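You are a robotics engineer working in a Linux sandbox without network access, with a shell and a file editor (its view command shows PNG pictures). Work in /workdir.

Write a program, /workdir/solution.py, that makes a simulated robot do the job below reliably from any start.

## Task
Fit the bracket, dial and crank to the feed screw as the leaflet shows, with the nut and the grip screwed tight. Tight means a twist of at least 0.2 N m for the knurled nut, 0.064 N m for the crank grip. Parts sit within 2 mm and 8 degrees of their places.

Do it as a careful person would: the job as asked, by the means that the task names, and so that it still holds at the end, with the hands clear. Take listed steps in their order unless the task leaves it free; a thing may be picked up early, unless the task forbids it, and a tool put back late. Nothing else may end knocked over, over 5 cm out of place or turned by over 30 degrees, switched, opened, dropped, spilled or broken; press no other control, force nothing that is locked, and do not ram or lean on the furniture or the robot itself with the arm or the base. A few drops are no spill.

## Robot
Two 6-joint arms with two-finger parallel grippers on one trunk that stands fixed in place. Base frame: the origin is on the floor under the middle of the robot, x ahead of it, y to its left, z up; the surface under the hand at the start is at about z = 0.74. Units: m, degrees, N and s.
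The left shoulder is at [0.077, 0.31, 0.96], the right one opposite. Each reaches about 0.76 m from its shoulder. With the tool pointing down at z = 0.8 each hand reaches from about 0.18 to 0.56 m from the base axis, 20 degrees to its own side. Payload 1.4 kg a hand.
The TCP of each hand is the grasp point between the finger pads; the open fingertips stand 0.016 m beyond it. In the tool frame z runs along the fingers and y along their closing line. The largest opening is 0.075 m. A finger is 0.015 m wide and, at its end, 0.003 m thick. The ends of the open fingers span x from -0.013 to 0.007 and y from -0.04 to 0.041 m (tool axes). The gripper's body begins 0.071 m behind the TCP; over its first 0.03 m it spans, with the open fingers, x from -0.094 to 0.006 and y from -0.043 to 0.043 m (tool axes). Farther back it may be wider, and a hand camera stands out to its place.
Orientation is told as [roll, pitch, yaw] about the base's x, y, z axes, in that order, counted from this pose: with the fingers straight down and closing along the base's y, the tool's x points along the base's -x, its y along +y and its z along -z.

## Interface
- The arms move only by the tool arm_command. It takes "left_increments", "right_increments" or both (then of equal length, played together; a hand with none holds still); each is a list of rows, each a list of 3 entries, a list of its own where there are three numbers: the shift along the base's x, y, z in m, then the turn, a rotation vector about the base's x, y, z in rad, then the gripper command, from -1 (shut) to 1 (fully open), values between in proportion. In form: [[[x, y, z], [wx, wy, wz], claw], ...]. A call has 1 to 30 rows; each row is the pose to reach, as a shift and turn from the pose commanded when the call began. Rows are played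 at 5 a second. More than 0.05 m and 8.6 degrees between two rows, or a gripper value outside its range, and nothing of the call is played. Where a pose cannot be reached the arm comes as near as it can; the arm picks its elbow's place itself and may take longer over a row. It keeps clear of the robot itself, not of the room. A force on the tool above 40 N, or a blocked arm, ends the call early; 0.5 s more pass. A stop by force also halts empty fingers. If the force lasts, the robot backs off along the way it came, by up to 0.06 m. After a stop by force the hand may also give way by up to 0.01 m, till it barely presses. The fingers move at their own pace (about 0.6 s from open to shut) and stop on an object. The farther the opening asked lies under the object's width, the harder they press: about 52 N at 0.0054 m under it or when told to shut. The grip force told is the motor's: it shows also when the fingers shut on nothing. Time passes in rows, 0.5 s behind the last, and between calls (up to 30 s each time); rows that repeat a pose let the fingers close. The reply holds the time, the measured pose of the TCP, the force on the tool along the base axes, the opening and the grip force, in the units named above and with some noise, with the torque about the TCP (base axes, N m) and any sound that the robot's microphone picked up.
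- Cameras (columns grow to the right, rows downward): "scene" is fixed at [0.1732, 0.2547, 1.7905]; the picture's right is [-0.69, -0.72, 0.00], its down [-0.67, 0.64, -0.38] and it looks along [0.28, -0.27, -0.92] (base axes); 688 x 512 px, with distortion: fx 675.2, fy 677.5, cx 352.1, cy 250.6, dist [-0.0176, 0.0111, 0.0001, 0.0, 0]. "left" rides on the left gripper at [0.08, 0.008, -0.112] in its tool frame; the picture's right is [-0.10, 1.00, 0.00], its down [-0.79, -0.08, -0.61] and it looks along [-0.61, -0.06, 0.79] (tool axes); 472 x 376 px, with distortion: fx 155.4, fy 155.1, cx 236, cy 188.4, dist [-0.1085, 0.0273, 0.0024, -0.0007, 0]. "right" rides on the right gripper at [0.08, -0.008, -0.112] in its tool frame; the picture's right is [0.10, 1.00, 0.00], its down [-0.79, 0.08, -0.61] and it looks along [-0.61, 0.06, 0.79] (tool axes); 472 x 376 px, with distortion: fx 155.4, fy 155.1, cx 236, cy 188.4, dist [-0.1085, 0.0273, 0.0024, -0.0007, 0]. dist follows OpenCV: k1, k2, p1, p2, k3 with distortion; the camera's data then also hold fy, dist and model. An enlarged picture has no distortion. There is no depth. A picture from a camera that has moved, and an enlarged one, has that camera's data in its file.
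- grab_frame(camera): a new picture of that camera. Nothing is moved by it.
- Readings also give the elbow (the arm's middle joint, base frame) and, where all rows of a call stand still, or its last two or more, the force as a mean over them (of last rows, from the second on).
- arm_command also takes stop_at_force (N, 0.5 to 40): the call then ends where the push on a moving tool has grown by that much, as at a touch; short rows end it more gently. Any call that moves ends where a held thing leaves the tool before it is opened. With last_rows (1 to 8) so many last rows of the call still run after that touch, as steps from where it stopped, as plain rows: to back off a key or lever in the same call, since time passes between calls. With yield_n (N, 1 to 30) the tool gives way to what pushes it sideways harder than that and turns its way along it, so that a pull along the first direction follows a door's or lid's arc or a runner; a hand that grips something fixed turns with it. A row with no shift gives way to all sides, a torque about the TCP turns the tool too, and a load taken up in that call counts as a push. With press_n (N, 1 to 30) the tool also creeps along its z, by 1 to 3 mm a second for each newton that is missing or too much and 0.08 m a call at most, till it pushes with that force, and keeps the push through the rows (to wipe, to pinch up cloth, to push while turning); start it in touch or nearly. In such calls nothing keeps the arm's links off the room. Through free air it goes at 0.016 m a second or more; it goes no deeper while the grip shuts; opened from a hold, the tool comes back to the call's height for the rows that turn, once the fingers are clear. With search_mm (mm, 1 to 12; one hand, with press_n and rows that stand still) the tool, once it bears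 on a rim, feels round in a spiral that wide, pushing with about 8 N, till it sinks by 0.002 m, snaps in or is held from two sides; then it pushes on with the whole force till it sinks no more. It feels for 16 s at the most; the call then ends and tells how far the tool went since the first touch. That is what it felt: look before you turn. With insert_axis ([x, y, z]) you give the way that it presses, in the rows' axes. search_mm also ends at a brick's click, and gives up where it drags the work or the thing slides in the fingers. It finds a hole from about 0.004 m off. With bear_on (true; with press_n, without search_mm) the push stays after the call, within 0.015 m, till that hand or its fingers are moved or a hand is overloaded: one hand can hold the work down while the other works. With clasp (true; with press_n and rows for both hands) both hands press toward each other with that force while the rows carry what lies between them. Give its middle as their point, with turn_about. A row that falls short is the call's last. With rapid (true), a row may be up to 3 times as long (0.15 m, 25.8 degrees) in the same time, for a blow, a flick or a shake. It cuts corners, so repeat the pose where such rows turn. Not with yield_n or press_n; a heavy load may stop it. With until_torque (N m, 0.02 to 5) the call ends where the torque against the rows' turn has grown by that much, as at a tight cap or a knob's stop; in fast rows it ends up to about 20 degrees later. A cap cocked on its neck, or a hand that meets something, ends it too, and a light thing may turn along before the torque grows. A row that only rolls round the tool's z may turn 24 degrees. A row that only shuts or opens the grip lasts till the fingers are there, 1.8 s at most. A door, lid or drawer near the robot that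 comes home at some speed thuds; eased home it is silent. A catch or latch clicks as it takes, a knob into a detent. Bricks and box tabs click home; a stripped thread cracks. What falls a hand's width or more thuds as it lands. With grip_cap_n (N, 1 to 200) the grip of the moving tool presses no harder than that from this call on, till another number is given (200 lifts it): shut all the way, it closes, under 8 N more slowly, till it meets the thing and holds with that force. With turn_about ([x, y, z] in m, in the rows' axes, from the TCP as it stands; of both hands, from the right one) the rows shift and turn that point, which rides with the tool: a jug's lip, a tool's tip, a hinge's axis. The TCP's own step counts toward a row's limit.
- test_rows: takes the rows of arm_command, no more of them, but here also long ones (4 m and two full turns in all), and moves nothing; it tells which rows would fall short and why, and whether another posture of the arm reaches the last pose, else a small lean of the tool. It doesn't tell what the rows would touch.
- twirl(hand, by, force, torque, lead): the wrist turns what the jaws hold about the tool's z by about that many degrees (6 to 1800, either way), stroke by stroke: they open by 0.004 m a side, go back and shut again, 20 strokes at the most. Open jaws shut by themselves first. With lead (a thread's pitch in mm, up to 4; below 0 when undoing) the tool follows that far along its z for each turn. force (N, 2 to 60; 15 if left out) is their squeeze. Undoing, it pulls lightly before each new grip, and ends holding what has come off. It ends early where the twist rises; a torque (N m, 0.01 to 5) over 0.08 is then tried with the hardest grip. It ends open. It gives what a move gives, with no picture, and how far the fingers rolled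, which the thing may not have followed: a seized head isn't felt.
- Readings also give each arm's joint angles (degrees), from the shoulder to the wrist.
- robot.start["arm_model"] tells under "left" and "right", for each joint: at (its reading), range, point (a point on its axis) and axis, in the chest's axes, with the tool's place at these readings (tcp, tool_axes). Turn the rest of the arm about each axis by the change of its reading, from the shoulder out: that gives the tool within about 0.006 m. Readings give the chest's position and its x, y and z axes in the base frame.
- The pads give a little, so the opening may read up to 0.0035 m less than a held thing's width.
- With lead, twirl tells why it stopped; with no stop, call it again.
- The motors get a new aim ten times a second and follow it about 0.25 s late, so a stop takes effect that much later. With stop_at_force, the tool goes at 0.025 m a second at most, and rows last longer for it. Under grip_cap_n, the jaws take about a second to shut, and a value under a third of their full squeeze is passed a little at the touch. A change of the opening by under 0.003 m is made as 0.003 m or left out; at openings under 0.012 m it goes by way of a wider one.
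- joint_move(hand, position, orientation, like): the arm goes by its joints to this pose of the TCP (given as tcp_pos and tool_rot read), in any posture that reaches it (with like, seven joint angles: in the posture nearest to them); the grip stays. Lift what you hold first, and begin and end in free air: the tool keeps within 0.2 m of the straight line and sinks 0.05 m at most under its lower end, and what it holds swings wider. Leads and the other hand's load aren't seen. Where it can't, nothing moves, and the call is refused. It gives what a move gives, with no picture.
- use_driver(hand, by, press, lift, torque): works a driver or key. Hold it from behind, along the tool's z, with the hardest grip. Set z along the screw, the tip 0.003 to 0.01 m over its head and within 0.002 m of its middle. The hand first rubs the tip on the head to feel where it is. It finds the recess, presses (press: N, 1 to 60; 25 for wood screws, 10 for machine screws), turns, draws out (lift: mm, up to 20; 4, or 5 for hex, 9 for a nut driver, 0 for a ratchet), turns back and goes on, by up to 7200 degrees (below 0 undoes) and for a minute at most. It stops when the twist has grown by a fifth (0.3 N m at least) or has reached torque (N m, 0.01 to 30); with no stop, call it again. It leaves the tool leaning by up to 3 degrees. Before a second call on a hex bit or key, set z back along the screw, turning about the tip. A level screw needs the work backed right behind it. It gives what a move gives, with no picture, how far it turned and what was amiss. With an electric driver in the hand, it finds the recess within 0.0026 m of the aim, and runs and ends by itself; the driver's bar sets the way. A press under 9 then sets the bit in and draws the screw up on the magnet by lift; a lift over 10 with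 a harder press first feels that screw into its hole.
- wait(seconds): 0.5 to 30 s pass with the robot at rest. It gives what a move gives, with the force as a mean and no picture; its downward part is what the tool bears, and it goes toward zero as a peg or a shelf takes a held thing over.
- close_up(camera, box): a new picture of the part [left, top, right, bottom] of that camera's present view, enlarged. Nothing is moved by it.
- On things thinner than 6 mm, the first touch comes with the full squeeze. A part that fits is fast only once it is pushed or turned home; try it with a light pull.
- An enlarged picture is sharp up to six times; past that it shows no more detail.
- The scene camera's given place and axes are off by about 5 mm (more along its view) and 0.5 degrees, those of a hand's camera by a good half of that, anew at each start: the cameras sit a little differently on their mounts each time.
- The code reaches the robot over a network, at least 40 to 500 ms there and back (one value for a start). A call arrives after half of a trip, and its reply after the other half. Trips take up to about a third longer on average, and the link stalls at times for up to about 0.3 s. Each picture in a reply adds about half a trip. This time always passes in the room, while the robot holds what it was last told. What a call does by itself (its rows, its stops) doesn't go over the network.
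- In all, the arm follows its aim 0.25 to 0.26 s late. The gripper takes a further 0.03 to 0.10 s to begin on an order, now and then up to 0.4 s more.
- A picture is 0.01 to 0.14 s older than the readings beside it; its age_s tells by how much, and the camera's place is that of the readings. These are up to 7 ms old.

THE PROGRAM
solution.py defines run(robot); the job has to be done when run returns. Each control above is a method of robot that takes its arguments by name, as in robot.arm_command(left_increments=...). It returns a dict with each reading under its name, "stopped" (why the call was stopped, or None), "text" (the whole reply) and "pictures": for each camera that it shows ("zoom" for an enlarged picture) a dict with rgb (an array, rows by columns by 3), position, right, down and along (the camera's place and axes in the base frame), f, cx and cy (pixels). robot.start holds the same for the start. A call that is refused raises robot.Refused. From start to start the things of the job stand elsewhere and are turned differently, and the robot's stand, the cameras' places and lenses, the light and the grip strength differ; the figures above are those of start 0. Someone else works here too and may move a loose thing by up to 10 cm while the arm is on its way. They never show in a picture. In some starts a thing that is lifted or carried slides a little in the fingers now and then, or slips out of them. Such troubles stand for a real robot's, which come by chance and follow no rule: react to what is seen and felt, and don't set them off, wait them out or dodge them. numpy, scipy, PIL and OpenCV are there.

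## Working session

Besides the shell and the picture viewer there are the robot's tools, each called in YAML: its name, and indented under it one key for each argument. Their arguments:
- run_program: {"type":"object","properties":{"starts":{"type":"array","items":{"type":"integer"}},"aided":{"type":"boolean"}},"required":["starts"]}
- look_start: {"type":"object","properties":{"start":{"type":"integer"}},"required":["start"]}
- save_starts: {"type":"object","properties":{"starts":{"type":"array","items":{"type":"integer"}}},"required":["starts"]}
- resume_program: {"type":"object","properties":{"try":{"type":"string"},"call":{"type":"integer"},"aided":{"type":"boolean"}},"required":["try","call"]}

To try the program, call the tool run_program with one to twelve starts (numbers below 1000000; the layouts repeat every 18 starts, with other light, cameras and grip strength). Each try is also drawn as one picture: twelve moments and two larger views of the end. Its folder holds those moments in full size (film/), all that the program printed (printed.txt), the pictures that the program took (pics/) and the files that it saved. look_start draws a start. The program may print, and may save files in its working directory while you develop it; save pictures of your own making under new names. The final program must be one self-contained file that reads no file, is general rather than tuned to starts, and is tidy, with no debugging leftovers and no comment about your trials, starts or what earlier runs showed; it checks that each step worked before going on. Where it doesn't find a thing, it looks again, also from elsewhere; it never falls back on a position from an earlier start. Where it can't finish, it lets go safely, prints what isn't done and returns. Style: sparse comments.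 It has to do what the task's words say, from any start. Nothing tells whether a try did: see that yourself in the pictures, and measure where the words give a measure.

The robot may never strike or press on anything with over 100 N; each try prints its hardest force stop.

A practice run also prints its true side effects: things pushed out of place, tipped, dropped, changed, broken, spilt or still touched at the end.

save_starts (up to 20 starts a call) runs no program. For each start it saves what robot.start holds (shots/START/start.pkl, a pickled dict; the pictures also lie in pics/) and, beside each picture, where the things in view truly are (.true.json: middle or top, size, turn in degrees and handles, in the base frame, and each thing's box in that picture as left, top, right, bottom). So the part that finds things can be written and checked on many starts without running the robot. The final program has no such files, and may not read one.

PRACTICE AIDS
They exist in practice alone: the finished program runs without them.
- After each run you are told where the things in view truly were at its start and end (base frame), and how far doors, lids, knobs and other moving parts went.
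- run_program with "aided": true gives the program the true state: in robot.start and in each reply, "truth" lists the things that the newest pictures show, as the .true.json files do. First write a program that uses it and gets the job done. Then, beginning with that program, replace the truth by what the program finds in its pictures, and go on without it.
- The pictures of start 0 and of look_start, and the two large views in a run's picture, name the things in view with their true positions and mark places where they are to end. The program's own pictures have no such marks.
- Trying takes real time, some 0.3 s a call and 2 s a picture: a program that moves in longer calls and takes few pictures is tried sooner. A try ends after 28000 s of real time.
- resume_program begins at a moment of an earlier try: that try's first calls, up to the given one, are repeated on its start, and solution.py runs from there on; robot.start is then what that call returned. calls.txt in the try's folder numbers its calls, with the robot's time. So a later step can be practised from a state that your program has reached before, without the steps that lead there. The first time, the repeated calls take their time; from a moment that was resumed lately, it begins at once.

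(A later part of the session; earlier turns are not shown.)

```bash
cd /workdir && cat src/e_scan.py src/f_bench.py
```

```text
def tints(rgb):
    r, g, b = np.moveaxis(np.log(rgb + 8), -1, 0)
    return np.stack([r - g, b - g, g], -1)


def likeness(rgb, tint, kind):
    return np.exp(-0.5 * (((tints(rgb) - tint - kind.colour) / [0.1, 0.12, 0.3]) ** 2).sum(-1))


def flatten(view, base, xs, ys, z):
    """The picture laid on a level grid of the frame `base`, and where it shows that plane."""
    P = apply(base, np.stack(np.broadcast_arrays(xs[None], ys[:, None], z), -1))
    coarse = P[::4, ::4]
    seen = view.clear(coarse.reshape(-1, 3)).reshape(coarse.shape[:2])
    seen = cv2.resize(seen.astype(np.float32), P.shape[1::-1])
    return view.sample(view.project(P)), seen


def board_tint(view, base):
    img, seen = flatten(view, base, np.arange(-0.17, 0.1, 0.005), np.arange(-0.35, 0.35, 0.005), 0)
    return np.median(tints(img[seen > 0.9]), axis=0) if (seen > 0.9).sum() > 50 else None


def peaks(score, count, apart):
    score = score.copy()
    for _ in range(count):
        y, x = np.unravel_index(score.argmax(), score.shape)
        yield score[y, x], x, y
        cv2.circle(score, (int(x), int(y)), int(apart), -9.0, -1)


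def scan(view, base, kind, count=4, step=1.25 * MM):
    """The likeliest places for a part on and round the board, as (score, pose)."""
    x0, y0, _ = apply(inv(base), view.eye)
    xs, ys = np.arange(x0 - 0.12, x0 + 0.42, step), np.arange(y0 - 0.3, y0 + 0.3, step)
    top = (kind.height + 3) * MM
    img, seen = flatten(view, base, xs, ys, top)
    tint = board_tint(view, base)
    if tint is None:
        return []
    alike = likeness(img, tint, kind).astype(np.float32) * seen
    span = np.hypot(*np.mgrid[-20:21, -20:21]) * step / MM
    face = ((span >= kind.face[0]) & (span <= kind.face[1])).astype(np.float32)
    colour = cv2.filter2D(alike, -1, face / face.sum())
    field = edge_field(img, 0.7) * seen[..., None]
    P, tangent, _ = kind.shape.contour(UP)
    upper = P[:, 2] > (kind.height - (7 if kind is GRIP else 1.2)) * MM
    turns = np.arange(0, 360, 6) if kind is CRANK else [0]
    edges = np.array([correlate(field, *stencil(P[upper] @ rot_z(turn)[:2].T / step + 0.5,
                                                np.cross(tangent[upper], UP) @ rot_z(turn)[:2].T),
                                np.zeros(2, int), np.array([len(xs), len(ys)]) - 1) for turn in turns])
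    score = (edges.max(0) + 0.1) * (colour + 0.15)
    return [(s, base @ frame([xs[x], ys[y], 3 * MM], rot_z(turns[edges[:, y, x].argmax()])))
            for s, x, y in peaks(score, count, 15 * MM / step)]


def guess_board(views, step=0.008):
    """Where a board-sized patch of light wood stands out most."""
    xs, ys = np.arange(0, 1.0, step), np.arange(-0.8, 0.8, step)
    total = 0
    for view in views:
        img, seen = flatten(view, np.eye(4), xs, ys, BOARD_TOP)
        red, blue, light = np.moveaxis(tints(img), -1, 0)
        wood = np.clip(light - 4.4, 0, 0.8) * (red - blue > 0.22) * (red > 0)
        total = total + (wood - 0.3) * seen
    grid = np.stack(np.meshgrid(*[np.arange(-60, 61) * step] * 2), -1)
    found = []
    for yaw in range(-30, 31, 5):
        x, y = np.moveaxis(grid @ rot_z(yaw)[:2, :2], -1, 0)
        out = np.maximum(np.abs(x + 0.035) - 0.14, np.abs(y) - 0.36)
        score = cv2.filter2D(total, -1, (out < 0) * 2.0 - (out < 0.04), borderType=cv2.BORDER_CONSTANT)
        best, i, j = next(peaks(score, 1, 1))
        found.append((best, frame([xs[i], ys[j], BOARD_TOP], rot_z(yaw))))
    return max(found, key=lambda f: f[0])[1]


@dataclass(eq=False)
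class Part:
    kind: Kind
    seat: float             # height of its foot over the board once fitted
    pose: np.ndarray = None
    fitted: bool = False

    @property
    def body(self):
        return self.kind.shape, self.pose

    def corners(self, margin):
        P = apply(self.pose, self.kind.shape.edges[::7, 0])
        return np.concatenate([P + d * margin for d in np.r_[np.eye(3), -np.eye(3)]])


def spread(shift, z, tilt, turn):
    return np.array([shift * MM, shift * MM, z * MM, *np.radians([tilt, tilt, turn])])


class Bench:
    """What is known of the board and the parts, and the looking and moving that keep it up to date."""

    # Middle, half sides, corner radius, foot and top of what stands fixed, in mm from the screw's foot.
    HOLDERS = np.array([(0, -270, 14, 14, 0, 0, 14), (0, -165, 20, 24, 0, 0, 7), (-115, 110, 0, 0, 9, 0, 16),
                        (-115, 170, 0, 0, 9, 0, 16), (-105, 250, 0, 0, 11, 0, 10), (-5, 250, 0, 0, 6, 0, 12),
                        (-115, -110, 0, 0, 13, 0, 11), (-115, -175, 0, 0, 7, 0, 11), (-115, -240, 0, 0, 4, 0, 10)]) * MM
    FIXTURES = np.r_[HOLDERS, np.array([(0, 0, 900, 900, 0, -900, -15), (-35, 0, 140, 360, 0, -900, 0),
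                                        (0, 0, 27, 33, 0, 0, 26), (230, 0, 95, 300, 0, -900, 260)]) * MM]
    SPINDLE = np.array([(0, 0, 0, 0, 13, 0, 92), (0, 0, 0, 0, 7, 0, 181)]) * MM
    TRUNK = np.array([(0, 0, 185, 395, 0, 815, 872), (60, 300, 0, 0, 55, 860, 1000), (60, -300, 0, 0, 55, 860, 1000)]) * MM

    def __init__(self, robot):
        self.robot = robot
        self.arms = [Arm(robot, "left"), Arm(robot, "right")]
        self.base = None
        self.tint = {}
        self.parts = [Part(kind, seat * MM) for kind, seat in STEPS]

    @property
    def crank(self):
        return next(p for p in self.parts if p.kind is CRANK)

    def other(self, arm):
        return self.arms[arm is self.arms[0]]

    # Seeing

    def landmarks(self):
        return [(BOARD, self.base), (SCREW, self.base)]

    def bodies(self, but=None):
        return [p.body for p in self.parts if p.pose is not None and p is not but]

    def dress(self, view, arm=None):
        if arm:
            view.T = arm.pose @ arm.mount
        view.covers = [(hand(a.opening), a.pose) for a in self.arms]
        return view

    def match_board(self, view, pivot, doubt, base):
        """The move that lays the board on the picture, its covariance and support."""
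        marks, rest = [(BOARD, base), (SCREW, base)], self.bodies()
        starts = [np.eye(4)]
        if np.trace(doubt[3:, 3:]) > 0.014 ** 2:
            starts += seek(view, marks, pivot, doubt, rest, 2)
        found = []
        for start in starts:
            move, cov, support = fit([view], [(s, start @ T) for s, T in marks], pivot, 9 * doubt,
                                     [(s, start @ T) for s, T in rest], 9, spread(1.5, 1.5, 0.4, 0.4), 0.7)
            found.append((move @ start, 3 * cov + np.diag(spread(0.15, 0.15, 0.04, 0.04) ** 2), support))
        return max(found, key=lambda f: f[2])

    def look(self, arm):
        """A picture whose board shows where the hand truly is."""
        view = self.dress(arm.picture())
        pose = arm.pose
        for wider in (0, 1):
            doubt = arm.doubt() + wider * np.diag(spread(4, 4, 1.2, 1.2) ** 2)
            move, cov, support = self.match_board(view, pose[:3, 3], doubt, self.base)
            note("look", arm.side, support, gap(inv(move) @ pose, pose), view=view, bodies=[(s, move @ T) for s, T in self.landmarks()])
            if support > 0.45:
                arm.learn(inv(move) @ pose, cov)
                break
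        return self.dress(view, arm)

    def find_board(self):
        for x, y, pitch in [(0.34, 0.2, 10), (0.36, 0.14, 25), (0.3, 0.3, 0)]:
            for arm in self.arms:
                arm.follow([raised(arm.pose, max(0, 1.03 - arm.pose[2, 3])),
                            frame([x, y * arm.sign, 1.04], hand_axes(-10 * arm.sign, pitch))], hold=2)
            views = [self.dress(arm.picture()) for arm in self.arms]
            guess = guess_board(views)
            found = [self.match_board(v, a.read[:3, 3], a.doubt() + np.diag(spread(12, 0, 0, 2) ** 2), guess)
                     for a, v in zip(self.arms, views)]
            note("board", guess[:2, 3], [f[2] for f in found])
            if min(f[2] for f in found) < 0.5:
                continue
            tools = [inv(move @ guess) @ arm.read for arm, (move, _, _) in zip(self.arms, found)]
            read, local = (np.array([complex(*T[:2, 3]) for T in poses]) for poses in ([a.read for a in self.arms], tools))
            turn = np.angle((read[0] - read[1]) / (local[0] - local[1]))
            at = (read - local * np.exp(1j * turn)).mean()
            self.base = frame([at.real, at.imag, BOARD_TOP], rot(UP * turn))
            for arm, tool, (_, cov, _) in zip(self.arms, tools, found):
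                arm.learn(self.base @ tool, cov)
            return
        raise Trouble("the board with the feed screw wasn't found")

    def calibrate(self, arm):
        """Finds how the camera sits on the hand, from the fingertips against the board."""
        shape = fingertips(arm.opening)
        for x, y in [(-0.09, 0.2), (-0.12, 0.14), (-0.06, 0.26)]:
            self.travel(arm, self.stance(arm, x, y * arm.sign, 0.12))
            self.look(arm)
            tips = [shape.edges[shape.edges[:, 0, 1] * side > 0, 0] for side in (1, -1)]
            views = [arm.zoom(apply(arm.pose, P[P[:, 2] > -0.005])) for P in tips]
            for v in views:
                v.T = arm.camera
            T, support = locate(views, shape, [np.eye(4)], 0.009, spread(2.5, 3.5, 0.25, 0.25))
            note("mount", arm.side, support, gap(T, np.eye(4)), view=views[0], bodies=[(shape, T)])
            if support > 0.6:
                arm.remount(inv(T) @ arm.camera)
                return
        raise Trouble(f"the {arm.side} fingertips weren't seen")

    def stance(self, arm, x, y, z):
        """The steepest pose for looking down from about this place over the board."""
        at = apply(self.base, [x, y, z])
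        inward = unit((arm.chain.root - at) * [1, 1, 0])
        poses = [frame(at + inward * back, hand_axes(0, pitch))
                 for back in np.arange(0, 0.3, 0.03) for pitch in (5, 15)]
        return poses[np.argmax(arm.room(poses) > 4)]

    def off_board(self, point):
        """How far outside the board's edge a point lies, and the way out."""
        x, y, _ = apply(inv(self.base), point)
        far, way = max([(-0.175 - x, (-1, 0)), (x - 0.105, (1, 0)), (y - 0.36, (0, 1)), (-0.36 - y, (0, -1))])
        return far, self.base[:3, :2] @ way

    def measure(self, view, part, reach, turns=(0,)):
        """A loose part's pose from an enlarged picture: level on one of the floors, or leaning on the board's edge."""
        kind, others = part.kind, self.landmarks() + self.bodies(part)
        top = apply(part.pose, UP * kind.height * MM)
        turn, radius = 8 if kind.period else 0, kind.width / 2 * MM

        def along(z, R):
            at = view.eye + (top - view.eye) * (BOARD_TOP + (z + kind.height) * MM - view.eye[2]) / (top - view.eye)[2]
            return [frame(at, R @ rot_z(yaw_of(part.pose) + t)) @ frame(-UP * kind.height * MM) for t in turns]

        found = []
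        for z in (-15, 0, 4 if kind is GRIP else 7):
            guesses = along(z, np.eye(3))
            far = self.off_board(guesses[0][:3, 3])[0]
            if far > 0 if z < 0 else far < 0.006:
                T, support = locate([view], kind.shape, guesses, reach, spread(8, 0.3, 0.2, turn), others)
                on_holder = self.distances(apply(inv(self.base), T[:3, 3]), self.HOLDERS) < 0.004
                if on_holder == (z > 0):
                    found.append((T, support))
        far, way = self.off_board(top)
        if -0.012 < far < 2 * radius + 0.01:
            for lean in (np.arange(12, 40, 12) if len(turns) > 1 or reach > 0.012 else [None]):
                guesses = along(-5, rot(np.cross(UP, way) * np.radians(lean))) if lean else [part.pose]
                T, support = locate([view], kind.shape, guesses, reach, spread(3, 3, 8, turn), others)
                found.append((T, support - 0.05))
        T, support = max(found, key=lambda f: f[1], default=(part.pose, 0))
        note("measure", kind.name, [f[1] for f in found], apply(inv(self.base), T[:3, 3]), tilt_of(T), yaw_of(T), view=view, bodies=[(kind.shape, T)])
        return T, support

    def spot(self, arm):
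        """Looks for the parts whose places aren't known, from where the arm is."""
        view = self.look(arm)
        missing = {p.kind for p in self.parts if p.pose is None}
        hints = [(score * (0.6 if kind in (GRIP, CRANK) else 1), kind, T) for kind in KINDS if kind in missing
                 for score, T in scan(view, self.base, kind) if score > 0.27]
        for score, kind, T in sorted(hints, key=lambda h: -h[0]):
            part = next((p for p in self.parts if p.kind is kind and p.pose is None), None)
            ray = apply(T, UP * kind.height * MM) - view.eye
            floor = view.eye + ray * (BOARD_TOP + MM - view.eye[2]) / ray[2]
            x = apply(inv(self.base), T[:3, 3])[0]
            if part is None or not -0.26 < x < 0.135 or not view.clear(floor[None], self.landmarks() + self.bodies())[0]:
                continue
            part.pose = T
            zoom = self.dress(arm.zoom(part.corners(0.02)))
            turns = np.arange(0, kind.period, 15 if kind is BRACKET else 180) if kind.period else [0]
            part.pose, support = self.measure(zoom, part, 0.018, turns)
            a = np.arange(24) * np.pi / 12
            face = apply(part.pose, np.c_[np.cos(a), np.sin(a), 0 * a] * np.mean(kind.face) * MM + UP * kind.height * MM)
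            colour = likeness(view.sample(view.project(face)), board_tint(view, self.base), kind).mean()
            note("spot", kind.name, score, support, colour)
            if support < 0.66 or colour < 0.1:
                part.pose = None

    def survey(self, wanted):
        """Looks from one place after another till the wanted parts are found."""
        for x, y, z in [(-0.11, 0.2, 0.19), (-0.13, 0.06, 0.24), (-0.05, 0.33, 0.17), (-0.2, 0.2, 0.19),
                        (-0.02, 0.16, 0.15), (-0.15, 0.42, 0.19)]:
            for arm in self.arms:
                if all(p.pose is not None for p in wanted):
                    return
                self.park(self.other(arm))
                self.travel(arm, self.stance(arm, x, y * arm.sign, z))
                self.spot(arm)

    # Keeping clear

    def obstacles(self, but=()):
        back = inv(self.base)
        rows = [(*apply(back @ p.pose, [x * MM, 0, 0])[:2], 0, 0, r * MM,
                 p.pose[2, 3] - BOARD_TOP, apply(back @ p.pose, [x * MM, 0, top * MM])[2] + r * MM * norm(p.pose[2, :2]))
                for p in self.parts if p.pose is not None and p not in but for x, r, top in p.kind.bulk]
        rows += [(*apply(back, [x, y, 0])[:2], a, b, r, z0 - BOARD_TOP, z1 - BOARD_TOP)
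                 for x, y, a, b, r, z0, z1 in self.TRUNK]
        return np.r_[rows, self.FIXTURES]

    @staticmethod
    def distances(P, blocks):
        x, y, z = (P[..., i, None] for i in range(3))
        cx, cy, a, b, r, z0, z1 = blocks.T
        side = np.hypot(np.maximum(np.abs(x - cx) - a, 0), np.maximum(np.abs(y - cy) - b, 0)) - r
        over = np.maximum(z - z1, z0 - z)
        return (np.hypot(np.maximum(side, 0), np.maximum(over, 0)) + np.minimum(np.maximum(side, over), 0)).min(-1)

    def clearance(self, poses, balls, blocks):
        T = inv(self.base) @ np.array(poses)
        P = balls[:, :3] @ T[:, :3, :3].transpose(0, 2, 1) + T[:, None, :3, 3]
        return (self.distances(P, blocks) - balls[:, 3]).min(1)

    @staticmethod
    def apart(moving, standing):
        """The gap between each row of one arm's balls and all of the other's."""
        standing = standing.reshape(-1, 4)
        flat = moving.reshape(-1, 4)
        gaps = cdist(flat[:, :3], standing[:, :3]) - standing[:, 3] - flat[:, 3:]
        return gaps.reshape(len(moving), -1).min(1)

    def route(self, arm, goal, load):
        """The clearest way to a pose: how much room it lacks, and its poses."""
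        start, balls, other = arm.pose, hand_balls(arm.opening), self.other(arm).balls()
        if load:
            points = apply(arm.held, load.kind.shape.edges[::9, 0])
            balls = np.r_[balls, np.c_[points, np.full(len(points), 0.003)]]
        blocks = np.r_[self.obstacles([load]), self.SPINDLE]

        def room(q):
            return np.minimum(self.clearance(arm.chain.forward(q)[0], balls, blocks),
                              self.apart(arm.chain.balls(q, arm.opening), other) - 0.04)

        ends = room(arm.chain.solve([start, goal])[0])
        found = []
        for back, high in [(None, 0), *((b, h) for b in (0, 0.05, 0.11) for h in (0.88, 0.94, 1.0, 1.05))]:
            vias = [] if back is None else [
                nudge(T, np.r_[unit(arm.chain.root - T[:3, 3])[:2] * back, max(0, high - T[2, 3]), 0, 0, 0])
                for T in (start, goal)]
            q, spare = arm.chain.solve([start, *vias, goal])
            if vias and spare[1:-1].min() < min(3, spare[0], spare[-1]) - 0.5:
                continue
            q = np.concatenate([np.linspace(a, b, int(np.abs(b - a).max() / 0.05) + 2)[1:] for a, b in zip(q, q[1:])])
            path = arm.chain.forward(q)[0]
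            way = np.cumsum(np.linalg.norm(np.diff(np.r_[[start], path][:, :3, 3], axis=0), axis=1))
            wanted = np.minimum(0.025, np.minimum(ends[0] + 0.3 * way, ends[1] + 0.3 * (way[-1] - way)))
            lack = max(0, (wanted - room(q)).max() - 0.002)
            found.append((lack + 0.005 * way[-1], lack, [*path[:-1], goal]))
            if lack == 0:
                break
        return min(found, key=lambda f: f[0])[1:]

    def travel(self, arm, goal, load=None):
        """Takes the hand to a pose by the way that keeps clearest."""
        if norm(gap(goal, arm.pose) * [1, 1, 1, 0.1, 0.1, 0.1]) < 0.008:
            return
        lack, path = self.route(arm, goal, load)
        note("travel", arm.side, goal[:3, 3], lack)
        stopped = arm.follow(path, hold=2)
        if stopped:
            raise Trouble(f"the {arm.side} arm was stopped on its way: {stopped}")

    def park(self, arm):
        self.travel(arm, frame([0.29, 0.43 * arm.sign, 1.03], hand_axes(10 * arm.sign, 15)))
```

```bash
cd /workdir && cat src/g_plan.py src/h_work.py devnote.py e18.py show.sh
```

```text
def grasp(kind, yaw, pitch):
    """The tool in a part's frame, with the fingers' lowest corner just beyond the part's axis."""
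    R = hand_axes(yaw, pitch)
    corner = rot_z(yaw) @ [(4 if kind.height > 24 else 1) * MM, 0, kind.hold * MM]
    if kind is CRANK:
        corner[0] += 16.5 * MM
    return frame(corner - R @ FINGER_CORNER, R)


@dataclass
class Plan:
    merit: float
    arm: Arm
    grasp: np.ndarray
    target: np.ndarray      # where the part is to go


class Planner(Bench):
    """Chooses hand, lean and heading by reach and room."""

    def ease(self, arm, poses, lift, opening, blocks):
        """How well the hand can be at each pose and lifted above it; 0 is just enough, 10 is plenty."""
        both = [*poses, *(raised(T, lift) for T in poses)]
        room = arm.room(both) - 3
        clear = self.clearance(both, hand_balls(opening), blocks)
        return np.minimum(np.minimum(room * 0.8, 10), np.where(clear < 0, clear / MM, 4 + clear / MM)).reshape(2, -1).min(0)

    def pick_ease(self, arm, part, pose, grasps):
        poses = [pose @ G for G in grasps]
        aside = np.array([abs(wrap(heading_of(T) - bearing(T[:3, 3] - arm.chain.root))) for T in poses])
        ease = self.ease(arm, poses, 0.035, gape(part.kind), np.r_[self.obstacles([part]), self.SPINDLE])
        return ease * (1 - aside / 600)

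    def seat(self, part, yaw=0):
        at = [0, -THROW, part.seat] if part.kind is GRIP else [0, 0, part.seat]
        return self.base @ frame(at, rot_z(yaw))

    def entry(self, part):
        """The height over the board at which a part's foot meets what it goes on."""
        return 0.164 if part.kind is GRIP else 0.181

    def plan(self, part, pose):
        """The best way to take the part from that pose straight to the screw."""
        kind = part.kind
        headings = np.arange(-120, 121, 10)
        blocks = self.obstacles([p for p in self.parts if p.fitted or p is part])
        best = Plan(-np.inf, None, None, None)
        for arm in self.arms:
            for pitch in (45, 40, 52):
                yaws = np.array([0, 180]) if kind is CRANK else headings - yaw_of(pose)
                picks = self.pick_ease(arm, part, pose, [grasp(kind, yaw, pitch) for yaw in yaws])
                for i in np.argsort(-picks)[:len(yaws) if kind is BRACKET else 2 if kind is CRANK else 1]:
                    if picks[i] < max(0, best.merit - 2):
                        break
                    G = grasp(kind, yaws[i], pitch)
                    turns = np.array([90, -90]) if kind is BRACKET else headings - yaws[i]
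                    targets = [self.seat(part, turn) for turn in turns]
                    places = self.ease(arm, [T @ G for T in targets], self.entry(part) + 0.02 - part.seat,
                                       gape(kind), blocks)
                    aside = np.abs(wrap(turns + yaws[i] + 35 * arm.sign))
                    merit = np.minimum(places, picks[i]) + 0.1 * (places + picks[i]) - 0.01 * aside - 0.05 * abs(pitch - 45)
                    if kind is CRANK:
                        merit = np.where(places > 0, merit - 0.06 * np.abs(wrap(turns + 90)) + 6, merit)
                    j = merit.argmax()
                    if places[j] >= 0 and merit[j] > best.merit:
                        best = Plan(merit[j], arm, G, targets[j])
        return best if best.arm else None

    def plan_ferry(self, part):
        """A way to set the part down on a free patch of the board from where it can go on."""
        kind = part.kind
        blocks = np.r_[self.obstacles([part]), self.SPINDLE]
        standing = blocks[blocks[:, 6] > MM]
        spots = np.array([(x, y, 0.004) for x in np.arange(-0.13, 0.07, 0.035) for y in np.arange(-0.3, 0.31, 0.035)])
        size = max(abs(x) + r for x, r, _ in kind.bulk) * MM
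        spots = spots[self.distances(spots, standing) > size + 0.012] * [1, 1, 0]
        picks = []
        for arm in self.arms:
            options = [(yaw, pitch) for pitch in (0, 15, 30, 45) for yaw in range(0, 360, 180 if kind is CRANK else 15)]
            grasps = [grasp(kind, *o) for o in options]
            ease = self.pick_ease(arm, part, part.pose, grasps)
            picks += [(ease[i], arm, options[i][0], grasps[i]) for i in np.argsort(-ease)[:3] if ease[i] >= 0]
        middle = min(self.arms, key=lambda a: norm(a.chain.root - self.base[:3, 3])).chain.root
        spots = sorted(apply(self.base, spots), key=lambda p: abs(norm((p - middle)[:2]) - 0.42) + 0.5 * norm(p - part.pose[:3, 3]))
        best = None
        for spot in spots[:30]:
            for ease, arm, yaw, G in sorted(picks, key=lambda p: -p[0])[:3]:
                targets = [frame(spot, rot_z(heading - yaw)) for heading in range(-100, 101, 20)]
                puts = self.pick_ease(arm, part, np.eye(4), [T @ G for T in targets])
                for i in np.argsort(-puts)[:6 if kind.period else 1]:
                    if puts[i] < 2 or best and min(puts[i], ease + 3) <= best.merit:
                        break
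                    onward = self.plan(part, targets[i])
                    if onward and (not best or min(puts[i], ease + 3, onward.merit) > best.merit):
                        best = Plan(min(puts[i], ease + 3, onward.merit), arm, G, targets[i])
                    if best and best.merit >= min(6, ease + 3):
                        return best
        return best


def gape(kind):
    """How wide the fingers open for a part, in mm."""
    return round(kind.width + 14)


class Fitter(Planner):
    """Takes the parts and sets them on the screw."""

    def glide(self, arm, goal, step=0.006, within=0.9 * MM, give=0.005):
        """Goes to a pose nearly above or below, trimming the lag on the way. False if it is held up."""
        aim = arm.readings([goal])[0]
        drop = aim[2, 3] - arm.read[2, 3]
        count = int(abs(drop) / step) + 1
        for k in range(1, count + 4):
            want = raised(aim, -drop * max(1 - k / count, 0))
            move = gap(want, arm.read)
            if k > count and norm(move[:3]) < within:
                break
            move *= 0.6 if k > 1 or norm(move[:2]) < 2 * MM else 0.85
            if k <= count:
                move[2] = drop / count
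            stopped = arm.play([nudge(arm.goal, move)], hold=1)
            note("  glide", arm.pose[2, 3] - BOARD_TOP, gap(want, arm.read), arm.force / 1e3)
            if stopped or arm.read[2, 3] - want[2, 3] > give:
                return False
        return arm.read[2, 3] - aim[2, 3] < give / 2

    def in_hand(self, arm, part):
        """Measures how the part sits between the fingers."""
        part.pose = arm.pose @ arm.held
        view = self.dress(arm.zoom(part.corners(0.008)), arm)
        pose, support = locate([view], part.kind.shape, [part.pose], 0.006, spread(2, 2, 0.3, 0.3), hinge=arm.pose[:3, 1] * 0.05)
        note("in hand", support, gap(pose, part.pose), view=view, bodies=[(part.kind.shape, pose)])
        if support > 0.5:
            part.pose, arm.held = pose, inv(arm.pose) @ pose
        return support > 0.5

    def take(self, part, plan):
        arm, kind = plan.arm, part.kind
        self.park(self.other(arm))
        arm.jaws(gape(kind) * MM)
        self.travel(arm, raised(part.pose @ plan.grasp, 0.035))
        self.look(arm)
        before = part.pose
        part.pose, support = self.measure(self.dress(arm.zoom(part.corners(0.015)), arm), part, 0.012)
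        note("moved", gap(part.pose, before))
        self.glide(arm, part.pose @ plan.grasp, 0.01)
        arm.held = inv(arm.pose) @ part.pose
        self.in_hand(arm, part)
        if norm(gap(part.pose @ plan.grasp, arm.pose)[:3] * [1, 1, 2]) > 2.5 * MM:
            self.glide(arm, part.pose @ plan.grasp)
        r = arm.read
        arm.jaws(0, grip_cap_n=25)
        arm.held = inv(arm.pose) @ part.pose
        note("width", arm.width * 1e3, self.robot.last[arm.side + "_grasp_force"], gap(arm.read, r))
        arm.follow([raised(arm.pose, 0.03)], 0.01)
        self.in_hand(arm, part)
        note("grasp miss", gap(arm.held, inv(plan.grasp)))

    def watch(self, arm, tools, point):
        """Brings the free hand's camera to where it sees the point across the working hand's line of sight."""
        helper, ahead = self.other(arm), heading_of(tools[0])
        poses = [helper.pose]
        for heading, far, high, pitch, squint in product(range(-110, 111, 20), (0.22, 0.27, 0.33), (0.03, 0.09),
                                                        (30, 50), (-35, 0, 35)):
            if heading * helper.sign < 35 and abs(wrap(heading - ahead, 180)) > 35:
                R = hand_axes(heading + squint, pitch)
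                poses.append(frame(point + rot_z(heading) @ [-far, 0, high] - R @ helper.mount[:3, 3], R))
        rays = point - (poses @ helper.mount)[:, :3, 3]
        across = np.abs(np.cross(unit(rays), rot_z(ahead)[:, 0])[:, 2])
        merit = (across - 1.5 * np.linalg.norm(rays, axis=1) + 0.1 * np.minimum(helper.room(poses) - 5, 0)
                 + 20 * np.minimum(self.clearance(poses, hand_balls(75), np.r_[self.obstacles(), self.SPINDLE]) - 0.04, 0)
                 + 20 * np.minimum(self.apart(helper.balls(poses), arm.balls(tools)) - 0.065, 0))
        merit[0] += 0.15
        points = point + np.array(list(product((-1, 0, 1), (-1, 0, 1), (-2, -1, 0, 1)))) * 0.022
        best = -np.inf, None
        for i in np.argsort(-merit)[:40]:
            helper.lens.T = poses[i] @ helper.mount
            best = max(best, (merit[i] + helper.lens.clear(points, [(hand(75), poses[i])]).mean(), i))
        note("watch", best[1], best[0], across[best[1]], norm(rays[best[1]]))
        if helper.opening < 70:
            helper.jaws(0.075)
        if best[1]:
            self.travel(helper, poses[best[1]])
            self.look(helper)

    def sights(self, arms, points, mark):
        """Enlarged pictures, each with its camera's place set right by the mark, a body of known pose."""
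        shape, pose = mark
        views = [self.dress(a.zoom(points), a) for a in arms]
        for v in views:
            others = [b for b in self.landmarks() + self.bodies() if b[0] is not shape]
            T, support = locate([v], shape, [pose], 0.004, spread(1.5, 1.5, 0.01, 0.01), others, least=0.03)
            note("  sight", support, gap(T, pose)[:3])
            if support > 0.35:
                v.T = pose @ inv(T) @ v.T
        return views

    def gauge(self, arm, part, entry, pivots=0.05):
        """Measures the held part against what it goes on, from both hands."""
        part.pose = arm.pose @ arm.held
        stack = [(SCREW, self.base), *(p.body for p in self.parts if p.fitted)]
        mark = self.crank.body if part.kind is GRIP else stack[0]
        views = self.sights([arm, self.other(arm)], np.r_[part.corners(0.006), [entry, entry - UP * 0.025]], mark)
        pose, support = locate(views, part.kind.shape, [part.pose], 0.006, spread(3, 3, 0.2, 0.2), stack,
                               arm.pose[:3, 1] * pivots)
        note("gauge", support, gap(pose, part.pose), "at", gap(pose, frame(entry)), views=views, bodies=[(part.kind.shape, pose), *stack])
        if support > 0.5:
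            part.pose, arm.held = pose, inv(arm.pose) @ pose
        return support > 0.5

    def release_height(self, arm, part):
        """How low the part's foot can go before it or the fingertips meet the stack."""
        under = [p.seat + top * MM for p in self.parts if p.fitted for _, r, top in p.kind.bulk if r > part.kind.width / 2]
        return max(part.seat, max(under, default=0) - apply(inv(arm.held), FINGER_CORNER)[2]) + MM

    def sweep(self, arm, part, pitch):
        """The longest run of headings from which the hand can hold a part on its thread."""
        headings = np.arange(-130, 131, 5)
        ease = self.ease(arm, [self.seat(part) @ grasp(part.kind, h, pitch) for h in headings], 0.02, gape(part.kind),
                         self.obstacles([p for p in self.parts if p.fitted or p is part]))
        good = headings[ease > 1]
        return max(np.split(good, np.flatnonzero(np.diff(good) > 5) + 1), key=len)

    def slide_on(self, part, plan):
        arm, entry = plan.arm, self.entry(part)

        def at(height):
            return raised(plan.target, height - part.seat) @ inv(arm.held)

        self.travel(arm, at(entry + 0.02), part)
        self.look(arm)
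        self.watch(arm, [at(entry + 0.02), at((entry + part.seat) / 2), at(part.seat)], apply(self.base, [0, 0, entry]))
        self.gauge(arm, part, entry)
        self.glide(arm, at(entry + 0.006))
        self.gauge(arm, part, entry)
        truth(self, TRUE[part.kind])
        checkpoint(self, f"hover{self.parts.index(part)}")
        low = self.release_height(arm, part)
        for height in [h for h in (0.168,) if h > low + 0.01] + [low]:
            ok = self.glide(arm, at(height), within=1.5 * MM)
            self.gauge(arm, part, height, 0)
            truth(self, TRUE[part.kind])
            if not ok:
                note("BLOCKED")
                break
        arm.jaws(gape(part.kind) * MM)
        arm.follow([raised(arm.pose, 0.2 - low)], 0.02)
        views = self.sights([self.other(arm)], part.corners(0.015))
        pose, support = locate(views, part.kind.shape, [plan.target], 0.006, spread(0.5, 3, 1, 3 if part.kind.period else 0), self.landmarks() + self.bodies(part))
        note("seated", support, gap(pose, plan.target), views=views, bodies=[(part.kind.shape, pose)])
        truth(self, TRUE[part.kind])
        part.pose, part.fitted = plan.target, True


import pickle, os, time
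_count = [0]
def _fmt(a):
    if isinstance(a, (float, np.floating)): return f"{a:.3f}" if abs(a) < 10 else f"{a:.1f}"
    if isinstance(a, np.ndarray) and a.shape == (6,): return "[" + " ".join(f"{x:.1f}" for x in np.r_[a[:3] * 1e3, np.degrees(a[3:])]) + "]"
    if isinstance(a, np.ndarray) and a.ndim == 1: return "[" + " ".join(f"{x * 1e3:.1f}" for x in a) + "]"
    if isinstance(a, (list, tuple)): return "(" + " ".join(map(_fmt, a)) + ")"
    return str(a)
_log = open("notes.txt", "w") if "runs" in os.getcwd() else None
def note(*args, view=None, bodies=(), views=None):
    tags = []
    for v in (views or ([view] if view is not None else [])):
        _count[0] += 1
        im = cv2.resize(v.rgb, None, fx=1.5, fy=1.5, interpolation=cv2.INTER_CUBIC)
        for s, T in bodies:
            for x, y in v.project(v.contour(s, T, bodies)[0]) * 1.5 - .5:
                cv2.circle(im, (int(round(x * 16)), int(round(y * 16))), 11, (0, 255, 0), -1, cv2.LINE_AA, 4)
        if _log:
            os.makedirs("dbg", exist_ok=True)
            cv2.imwrite(f"dbg/{_count[0]:03d}.jpg", im[::-1, ::-1, ::-1])
        tags.append(f"#{_count[0]}")
    print(f"{time.process_time():.0f}s", *map(_fmt, args), *tags, file=_log, flush=True)


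class Counted:
    def __init__(self, robot, n=0):
        self._r, self.n, self.start, self.Refused, self.truth, self.t = robot, n, robot.start, robot.Refused, {}, 0
    def __getattr__(self, name):
        f = getattr(self._r, name)
        def call(**kw):
            self.n += 1
            r = f(**kw)
            self.last = r
            self.t = r.get("time", self.t)
            if r.get("truth"):
                self.truth = r["truth"]
            if r.get("stopped"): note("STOPPED", self.n, r["stopped"])
            for k, v in r.items():
                if "out of reach" in k: note("SHORT", self.n, k[:5], v)
            for line in r.get("text", "").splitlines():
                if not (line.startswith(("left_", "right_", "time", "chest", "truth", "picture")) or "joints allow" in line or "out of reach" in line or line.startswith(("stopped", "taken")) or "of its own" in line): note("TEXT", self.n, line[:200])
            return r
        return call
def _names():
    return {id(v): k for k, v in globals().items() if isinstance(v, (type, Kind, Shape)) and not k.startswith("_") and getattr(v, "__module__", __name__) == __name__}
def checkpoint(job, name):
    names = _names()
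    class P(pickle.Pickler):
        def persistent_id(self, o):
            return "robot" if o is job.robot else names.get(id(o))
    with open(f"state_{name}.pkl", "wb") as f:
        pickle.dump(job.robot.n, f); P(f).dump(job)
    note("CHECKPOINT", name, "call", job.robot.n, "t", job.robot.t)
def restore(robot, path):
    class U(pickle.Unpickler):
        def persistent_load(self, k):
            return rb if k == "robot" else globals()[k]
    with open(path, "rb") as f:
        n = pickle.load(f); rb = Counted(robot, n) if robot else None
        return U(f).load()
def truth(job, word):
    th = job.robot.truth
    th = th.get("things", []) if isinstance(th, dict) else th
    scr = [t for t in th if t["name"] == "feed screw board"]
    o = np.array([scr[0]["centre"][0] + .035, scr[0]["centre"][1], .755]) if scr else np.zeros(3)
    for t in th:
        if word in t["name"] and "board" not in t["name"] and not (word == "race" and abs(t["centre"][0] - o[0] + .115) < .001 and t["centre"][2] < .767):
            note("   TRUE", t["name"], np.array(t["centre"]) - o, "foot/top", np.array(t["foot_top_z"]) - .755, "tilt", t["tilt"], "yaw", t["yaw"])
TRUE = {RACE: "race", BRACKET: "bracket", HUB: "hub", DIAL: "graduated", FIBRE: "fibre", CRANK: "crank arm", WASHER: "black", NUT: "nut", GRIP: "grip"}
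def run(robot):
    b=restore(robot,'/workdir/runs/024_start18/state_grip.pkl')
    p=b.parts[9];arm=b.plan_now.arm;helper=b.other(arm)
    b.in_hand(arm,p)
    c=b.crank;c.pose=c.pose@frame(R=rot_z(-6))
    hs=b.sweep(arm,p,45);note('sweep',hs[0],hs[-1])
    def hole(): return apply(c.pose,[THROW,0,.012])
    def at(z,h): return frame(hole()+UP*z,rot_z(h-heading_of(inv(arm.held))))@inv(arm.held)
    H=hs[-1]-5
    b.travel(arm,at(.025,H),p);b.look(arm)
    b.watch(arm,[at(.0,H)],hole())
    p.pose=arm.pose@arm.held
    vs=b.sights([arm,helper],c.corners(.01),(SCREW,b.base))
    T,s=locate(vs,CRANK.shape,[c.pose],.005,spread(1,1,.5,4),b.landmarks()+b.bodies(c));note('crank',s,gap(T,b.base),views=vs,bodies=[(CRANK.shape,T)]);c.pose=T;truth(b,'crank')
    b.gauge(arm,p,hole())
    b.glide(arm,at(.004,H))
    b.gauge(arm,p,hole());truth(b,'grip')
    checkpoint(b,'griphover')
    for z in (0,-.0055):
        ok=b.glide(arm,at(z,H));b.gauge(arm,p,hole(),0);truth(b,'grip');note(ok,arm.force/1e3)
        if not ok: break
    b.park(helper)
    checkpoint(b,'gripdown')
    z=p.pose[2,3]-hole()[2]
    G=grasp(GRIP,0,45)
    hs=np.linspace(H,hs[0]+5,21)
    for k in range(17):
        reads=arm.readings([at(z,h) for h in hs])
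        arm.play(reads,arm.read if k==0 else None,first=0,grip_cap_n=25 if k<15 else 200)
        M=arm.moment[2];miss=gap(reads[-1],arm.read)
        arm.jaws(.032)
        v=b.sights([arm],np.r_[p.corners(.005),[hole()-UP*.015]],c.body)
        T,s=locate(v,GRIP.shape,[frame(hole()+UP*z)],.004,spread(1,3,1,0),b.landmarks()+b.bodies(p))
        note(k,'M',M,miss,s,gap(T,frame(hole())),views=v if k%5==0 else None,bodies=[(GRIP.shape,T)]);truth(b,'grip')
        z=max(z-.0004,-.0107)
        arm.play(reads[::-1])
        checkpoint(b,f'g{k}')
    arm.follow([raised(arm.pose,.06)])
d=${D:-$(ls -d runs/* | tail -1)}; date +%T; echo $d; grep -v "${1:-glide\|travel\|look \|sight}" $d/notes.txt | cut -d' ' -f2- | cut -c1-${W:-150} | tail -${N:-80}
```

resume_program:
  try: "024_start18"
  call: 679
  aided: true

```text
start 18: the program ran to its end; ended at 1263 s after 98 calls; force stops 0; side effects: none; picture: runs/026_start18/film.png
truly, at the start (base frame, m): thrust race middle [0.365, 0.025, 0.766], turned -90.0 degrees; thrust race middle [0.365, 0.085, 0.766], turned -90.0 degrees; screw bracket middle [0.44, 0.041, 0.765], turned 139.0 degrees; dial hub middle [0.365, 0.239, 0.768], turned -8.0 degrees; graduated dial middle [0.541, 0.21, 0.764], turned -85.0 degrees; fibre washer middle [0.365, -0.195, 0.764], turned -90.0 degrees; crank arm middle [0.48, -0.249, 0.768], turned -90.0 degrees; black washer middle [0.365, -0.26, 0.764], turned -90.0 degrees; knurled nut middle [0.556, -0.176, 0.763], turned -171.0 degrees; crank grip middle [0.48, -0.355, 0.788], turned -90.0 degrees; feed screw middle [0.48, -0.085, 0.845], turned -90.0 degrees; feed screw board middle [0.445, -0.085, 0.758], turned -90.0 degrees
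truly, at the end (base frame, m): thrust race middle [0.48, -0.085, 0.851], turned -93.0 degrees; thrust race middle [0.479, -0.085, 0.876], turned -115.0 degrees; screw bracket middle [0.479, -0.085, 0.866], turned 85.0 degrees; dial hub middle [0.48, -0.085, 0.894], turned -43.0 degrees; graduated dial middle [0.48, -0.086, 0.893], turned -121.0 degrees; fibre washer middle [0.48, -0.086, 0.904], turned -86.0 degrees; crank arm middle [0.478, -0.099, 0.913], turned -97.0 degrees; black washer middle [0.48, -0.085, 0.921], turned -75.0 degrees; knurled nut middle [0.48, -0.085, 0.93], turned 167.0 degrees; crank grip middle [0.475, -0.129, 0.938], turned 15.0 degrees; feed screw middle [0.48, -0.085, 0.845], turned -91.0 degrees; feed screw board middle [0.445, -0.085, 0.758], turned -90.0 degrees; leaflet middle [0.728, -0.051, 0.873], turned -90.0 degrees
```

```bash
cd /workdir && sh show.sh "glide\|travel\|sight\|CHECK"
```

```text
23:14:32
runs/026_start18
in hand 0.853 [-1.9 0.2 1.9 -0.1 -0.8 -0.0] #1
sweep -55 100
look right 0.777 [-0.1 -0.3 -0.2 -0.1 0.1 0.0] #2
watch 54 1.553 0.960 0.272
look left 0.635 [-1.0 1.5 0.5 -0.1 -0.1 -0.1] #3
crank 0.781 [-0.3 0.0 152.3 -0.1 0.1 -97.2] #4 #5
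   TRUE crank arm [-2.0 -13.0 158.0] foot/top [152.0 164.0] tilt 0 yaw -97.0
   TRUE crank grip [-5.0 -44.0 218.0] foot/top [189.0 247.0] tilt 1 yaw 15.0
gauge 0.670 [-0.5 2.9 -1.4 1.1 0.1 -0.0] at [0.0 0.4 24.5 0.5 -0.2 106.0] #6 #7
gauge 0.679 [0.4 1.3 -0.5 0.2 0.0 0.0] at [1.5 1.3 3.4 0.1 -0.5 105.8] #8 #9
   TRUE crank grip [-4.0 -43.0 197.0] foot/top [168.0 226.0] tilt 1 yaw 15.0
gauge 0.651 [-0.0 -0.1 0.1 -0.0 -0.0 0.0] at [-1.1 -0.4 0.2 0.2 0.2 105.8] #10 #11
   TRUE crank grip [-6.0 -44.0 194.0] foot/top [165.0 223.0] tilt 1 yaw 15.0
True [-1.6 -0.5 -2.9]
gauge 0.698 [0.1 0.3 0.6 -0.0 0.0 0.0] at [-0.4 0.0 -6.7 0.1 0.3 105.7] #12 #13
   TRUE crank grip [-5.0 -44.0 187.0] foot/top [158.0 216.0] tilt 0 yaw 15.0
True [-5.2 0.5 -3.0]
0 M 0.070 [-2.5 -3.4 -0.2 -0.8 -1.1 -1.6] 0.669 [-0.2 0.3 -5.6 -0.1 -0.0 -0.0] #14
   TRUE crank grip [-5.0 -44.0 186.0] foot/top [157.0 215.0] tilt 0 yaw -128.0
1 M 0.030 [-3.7 -1.4 -2.3 -0.1 -0.4 -1.5] 0.679 [-0.2 0.1 -6.0 -0.2 0.1 0.0]
   TRUE crank grip [-4.0 -44.0 186.0] foot/top [157.0 215.0] tilt 0 yaw 87.0
2 M 0.040 [-2.7 -1.8 -1.0 0.1 -0.9 -1.8] 0.543 [-0.0 0.3 -6.1 -0.1 0.0 0.0]
   TRUE crank grip [-5.0 -44.0 186.0] foot/top [157.0 215.0] tilt 0 yaw -56.0
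3 M 0.060 [-4.0 -2.0 -1.7 0.1 -0.9 -1.7] 0.645 [-0.2 0.4 -6.7 -0.1 -0.1 -0.0]
   TRUE crank grip [-5.0 -44.0 185.0] foot/top [156.0 214.0] tilt 0 yaw 160.0
4 M 0.030 [-3.2 -1.3 -1.6 -0.0 -0.9 -1.9] 0.652 [-0.3 0.3 -7.1 -0.2 -0.0 0.0]
   TRUE crank grip [-5.0 -44.0 185.0] foot/top [156.0 214.0] tilt 0 yaw 17.0
5 M 0.050 [-3.5 -0.9 -2.8 0.3 -0.9 -1.8] 0.679 [-0.3 0.3 -7.5 -0.2 -0.0 -0.0] #15
   TRUE crank grip [-5.0 -44.0 184.0] foot/top [155.0 213.0] tilt 0 yaw -126.0
6 M 0.020 [-4.1 -2.1 -2.3 -0.1 -0.4 -1.5] 0.689 [-0.2 0.3 -8.0 -0.2 0.0 -0.0]
   TRUE crank grip [-5.0 -44.0 184.0] foot/top [155.0 213.0] tilt 0 yaw 89.0
7 M 0.060 [-2.7 -1.7 -1.5 0.2 -1.0 -1.8] 0.588 [0.0 0.3 -8.2 0.0 -0.1 -0.0]
   TRUE crank grip [-5.0 -44.0 184.0] foot/top [155.0 213.0] tilt 0 yaw -55.0
8 M 0.010 [-4.1 -1.6 -2.9 0.1 -1.0 -1.7] 0.692 [-0.3 0.3 -8.8 -0.2 0.0 0.0]
   TRUE crank grip [-5.0 -44.0 183.0] foot/top [154.0 212.0] tilt 0 yaw 160.0
9 M 0.160 [-3.4 -1.9 -1.7 0.1 -1.1 -1.9] 0.746 [-0.1 0.3 -9.1 -0.1 -0.0 -0.0]
   TRUE crank grip [-6.0 -44.0 183.0] foot/top [154.0 212.0] tilt 0 yaw 17.0
10 M 0.250 [-3.0 -2.7 -2.2 -0.2 -1.1 -2.1] 0.652 [-0.1 0.3 -9.0 -0.1 -0.0 0.0] #16
   TRUE crank grip [-6.0 -44.0 183.0] foot/top [154.0 212.0] tilt 0 yaw 14.0
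11 M 0.250 [-3.7 -3.5 -2.0 0.0 -1.1 -2.3] 0.722 [-0.1 0.3 -9.1 -0.1 -0.0 -0.0]
   TRUE crank grip [-6.0 -44.0 183.0] foot/top [154.0 212.0] tilt 0 yaw 14.0
12 M 0.190 [-4.7 -0.8 -3.2 0.5 -0.6 -2.0] 0.679 [-0.0 0.3 -8.9 -0.1 0.0 0.0]
   TRUE crank grip [-6.0 -44.0 183.0] foot/top [154.0 212.0] tilt 0 yaw 15.0
13 M 0.250 [-4.3 -1.7 -3.0 0.4 -1.1 -2.2] 0.567 [0.3 0.3 -8.9 0.1 -0.0 -0.0]
   TRUE crank grip [-6.0 -44.0 183.0] foot/top [154.0 212.0] tilt 0 yaw 15.0
14 M 0.300 [-3.6 -1.9 -2.9 0.5 -1.1 -2.1] 0.602 [0.4 0.2 -8.9 0.1 0.0 0.0]
   TRUE crank grip [-6.0 -44.0 183.0] foot/top [154.0 212.0] tilt 0 yaw 14.0
15 M 0.330 [-2.5 -4.3 -2.0 -0.5 -1.8 -2.5] 0.556 [0.3 0.3 -9.0 0.1 -0.0 -0.0] #17
   TRUE crank grip [-6.0 -44.0 183.0] foot/top [154.0 212.0] tilt 0 yaw 14.0
16 M 0.320 [-3.0 -3.5 -2.4 -0.1 -1.3 -2.6] 0.679 [-0.1 0.3 -9.3 -0.1 -0.0 0.0]
   TRUE crank grip [-6.0 -44.0 183.0] foot/top [154.0 212.0] tilt 0 yaw 14.0
```

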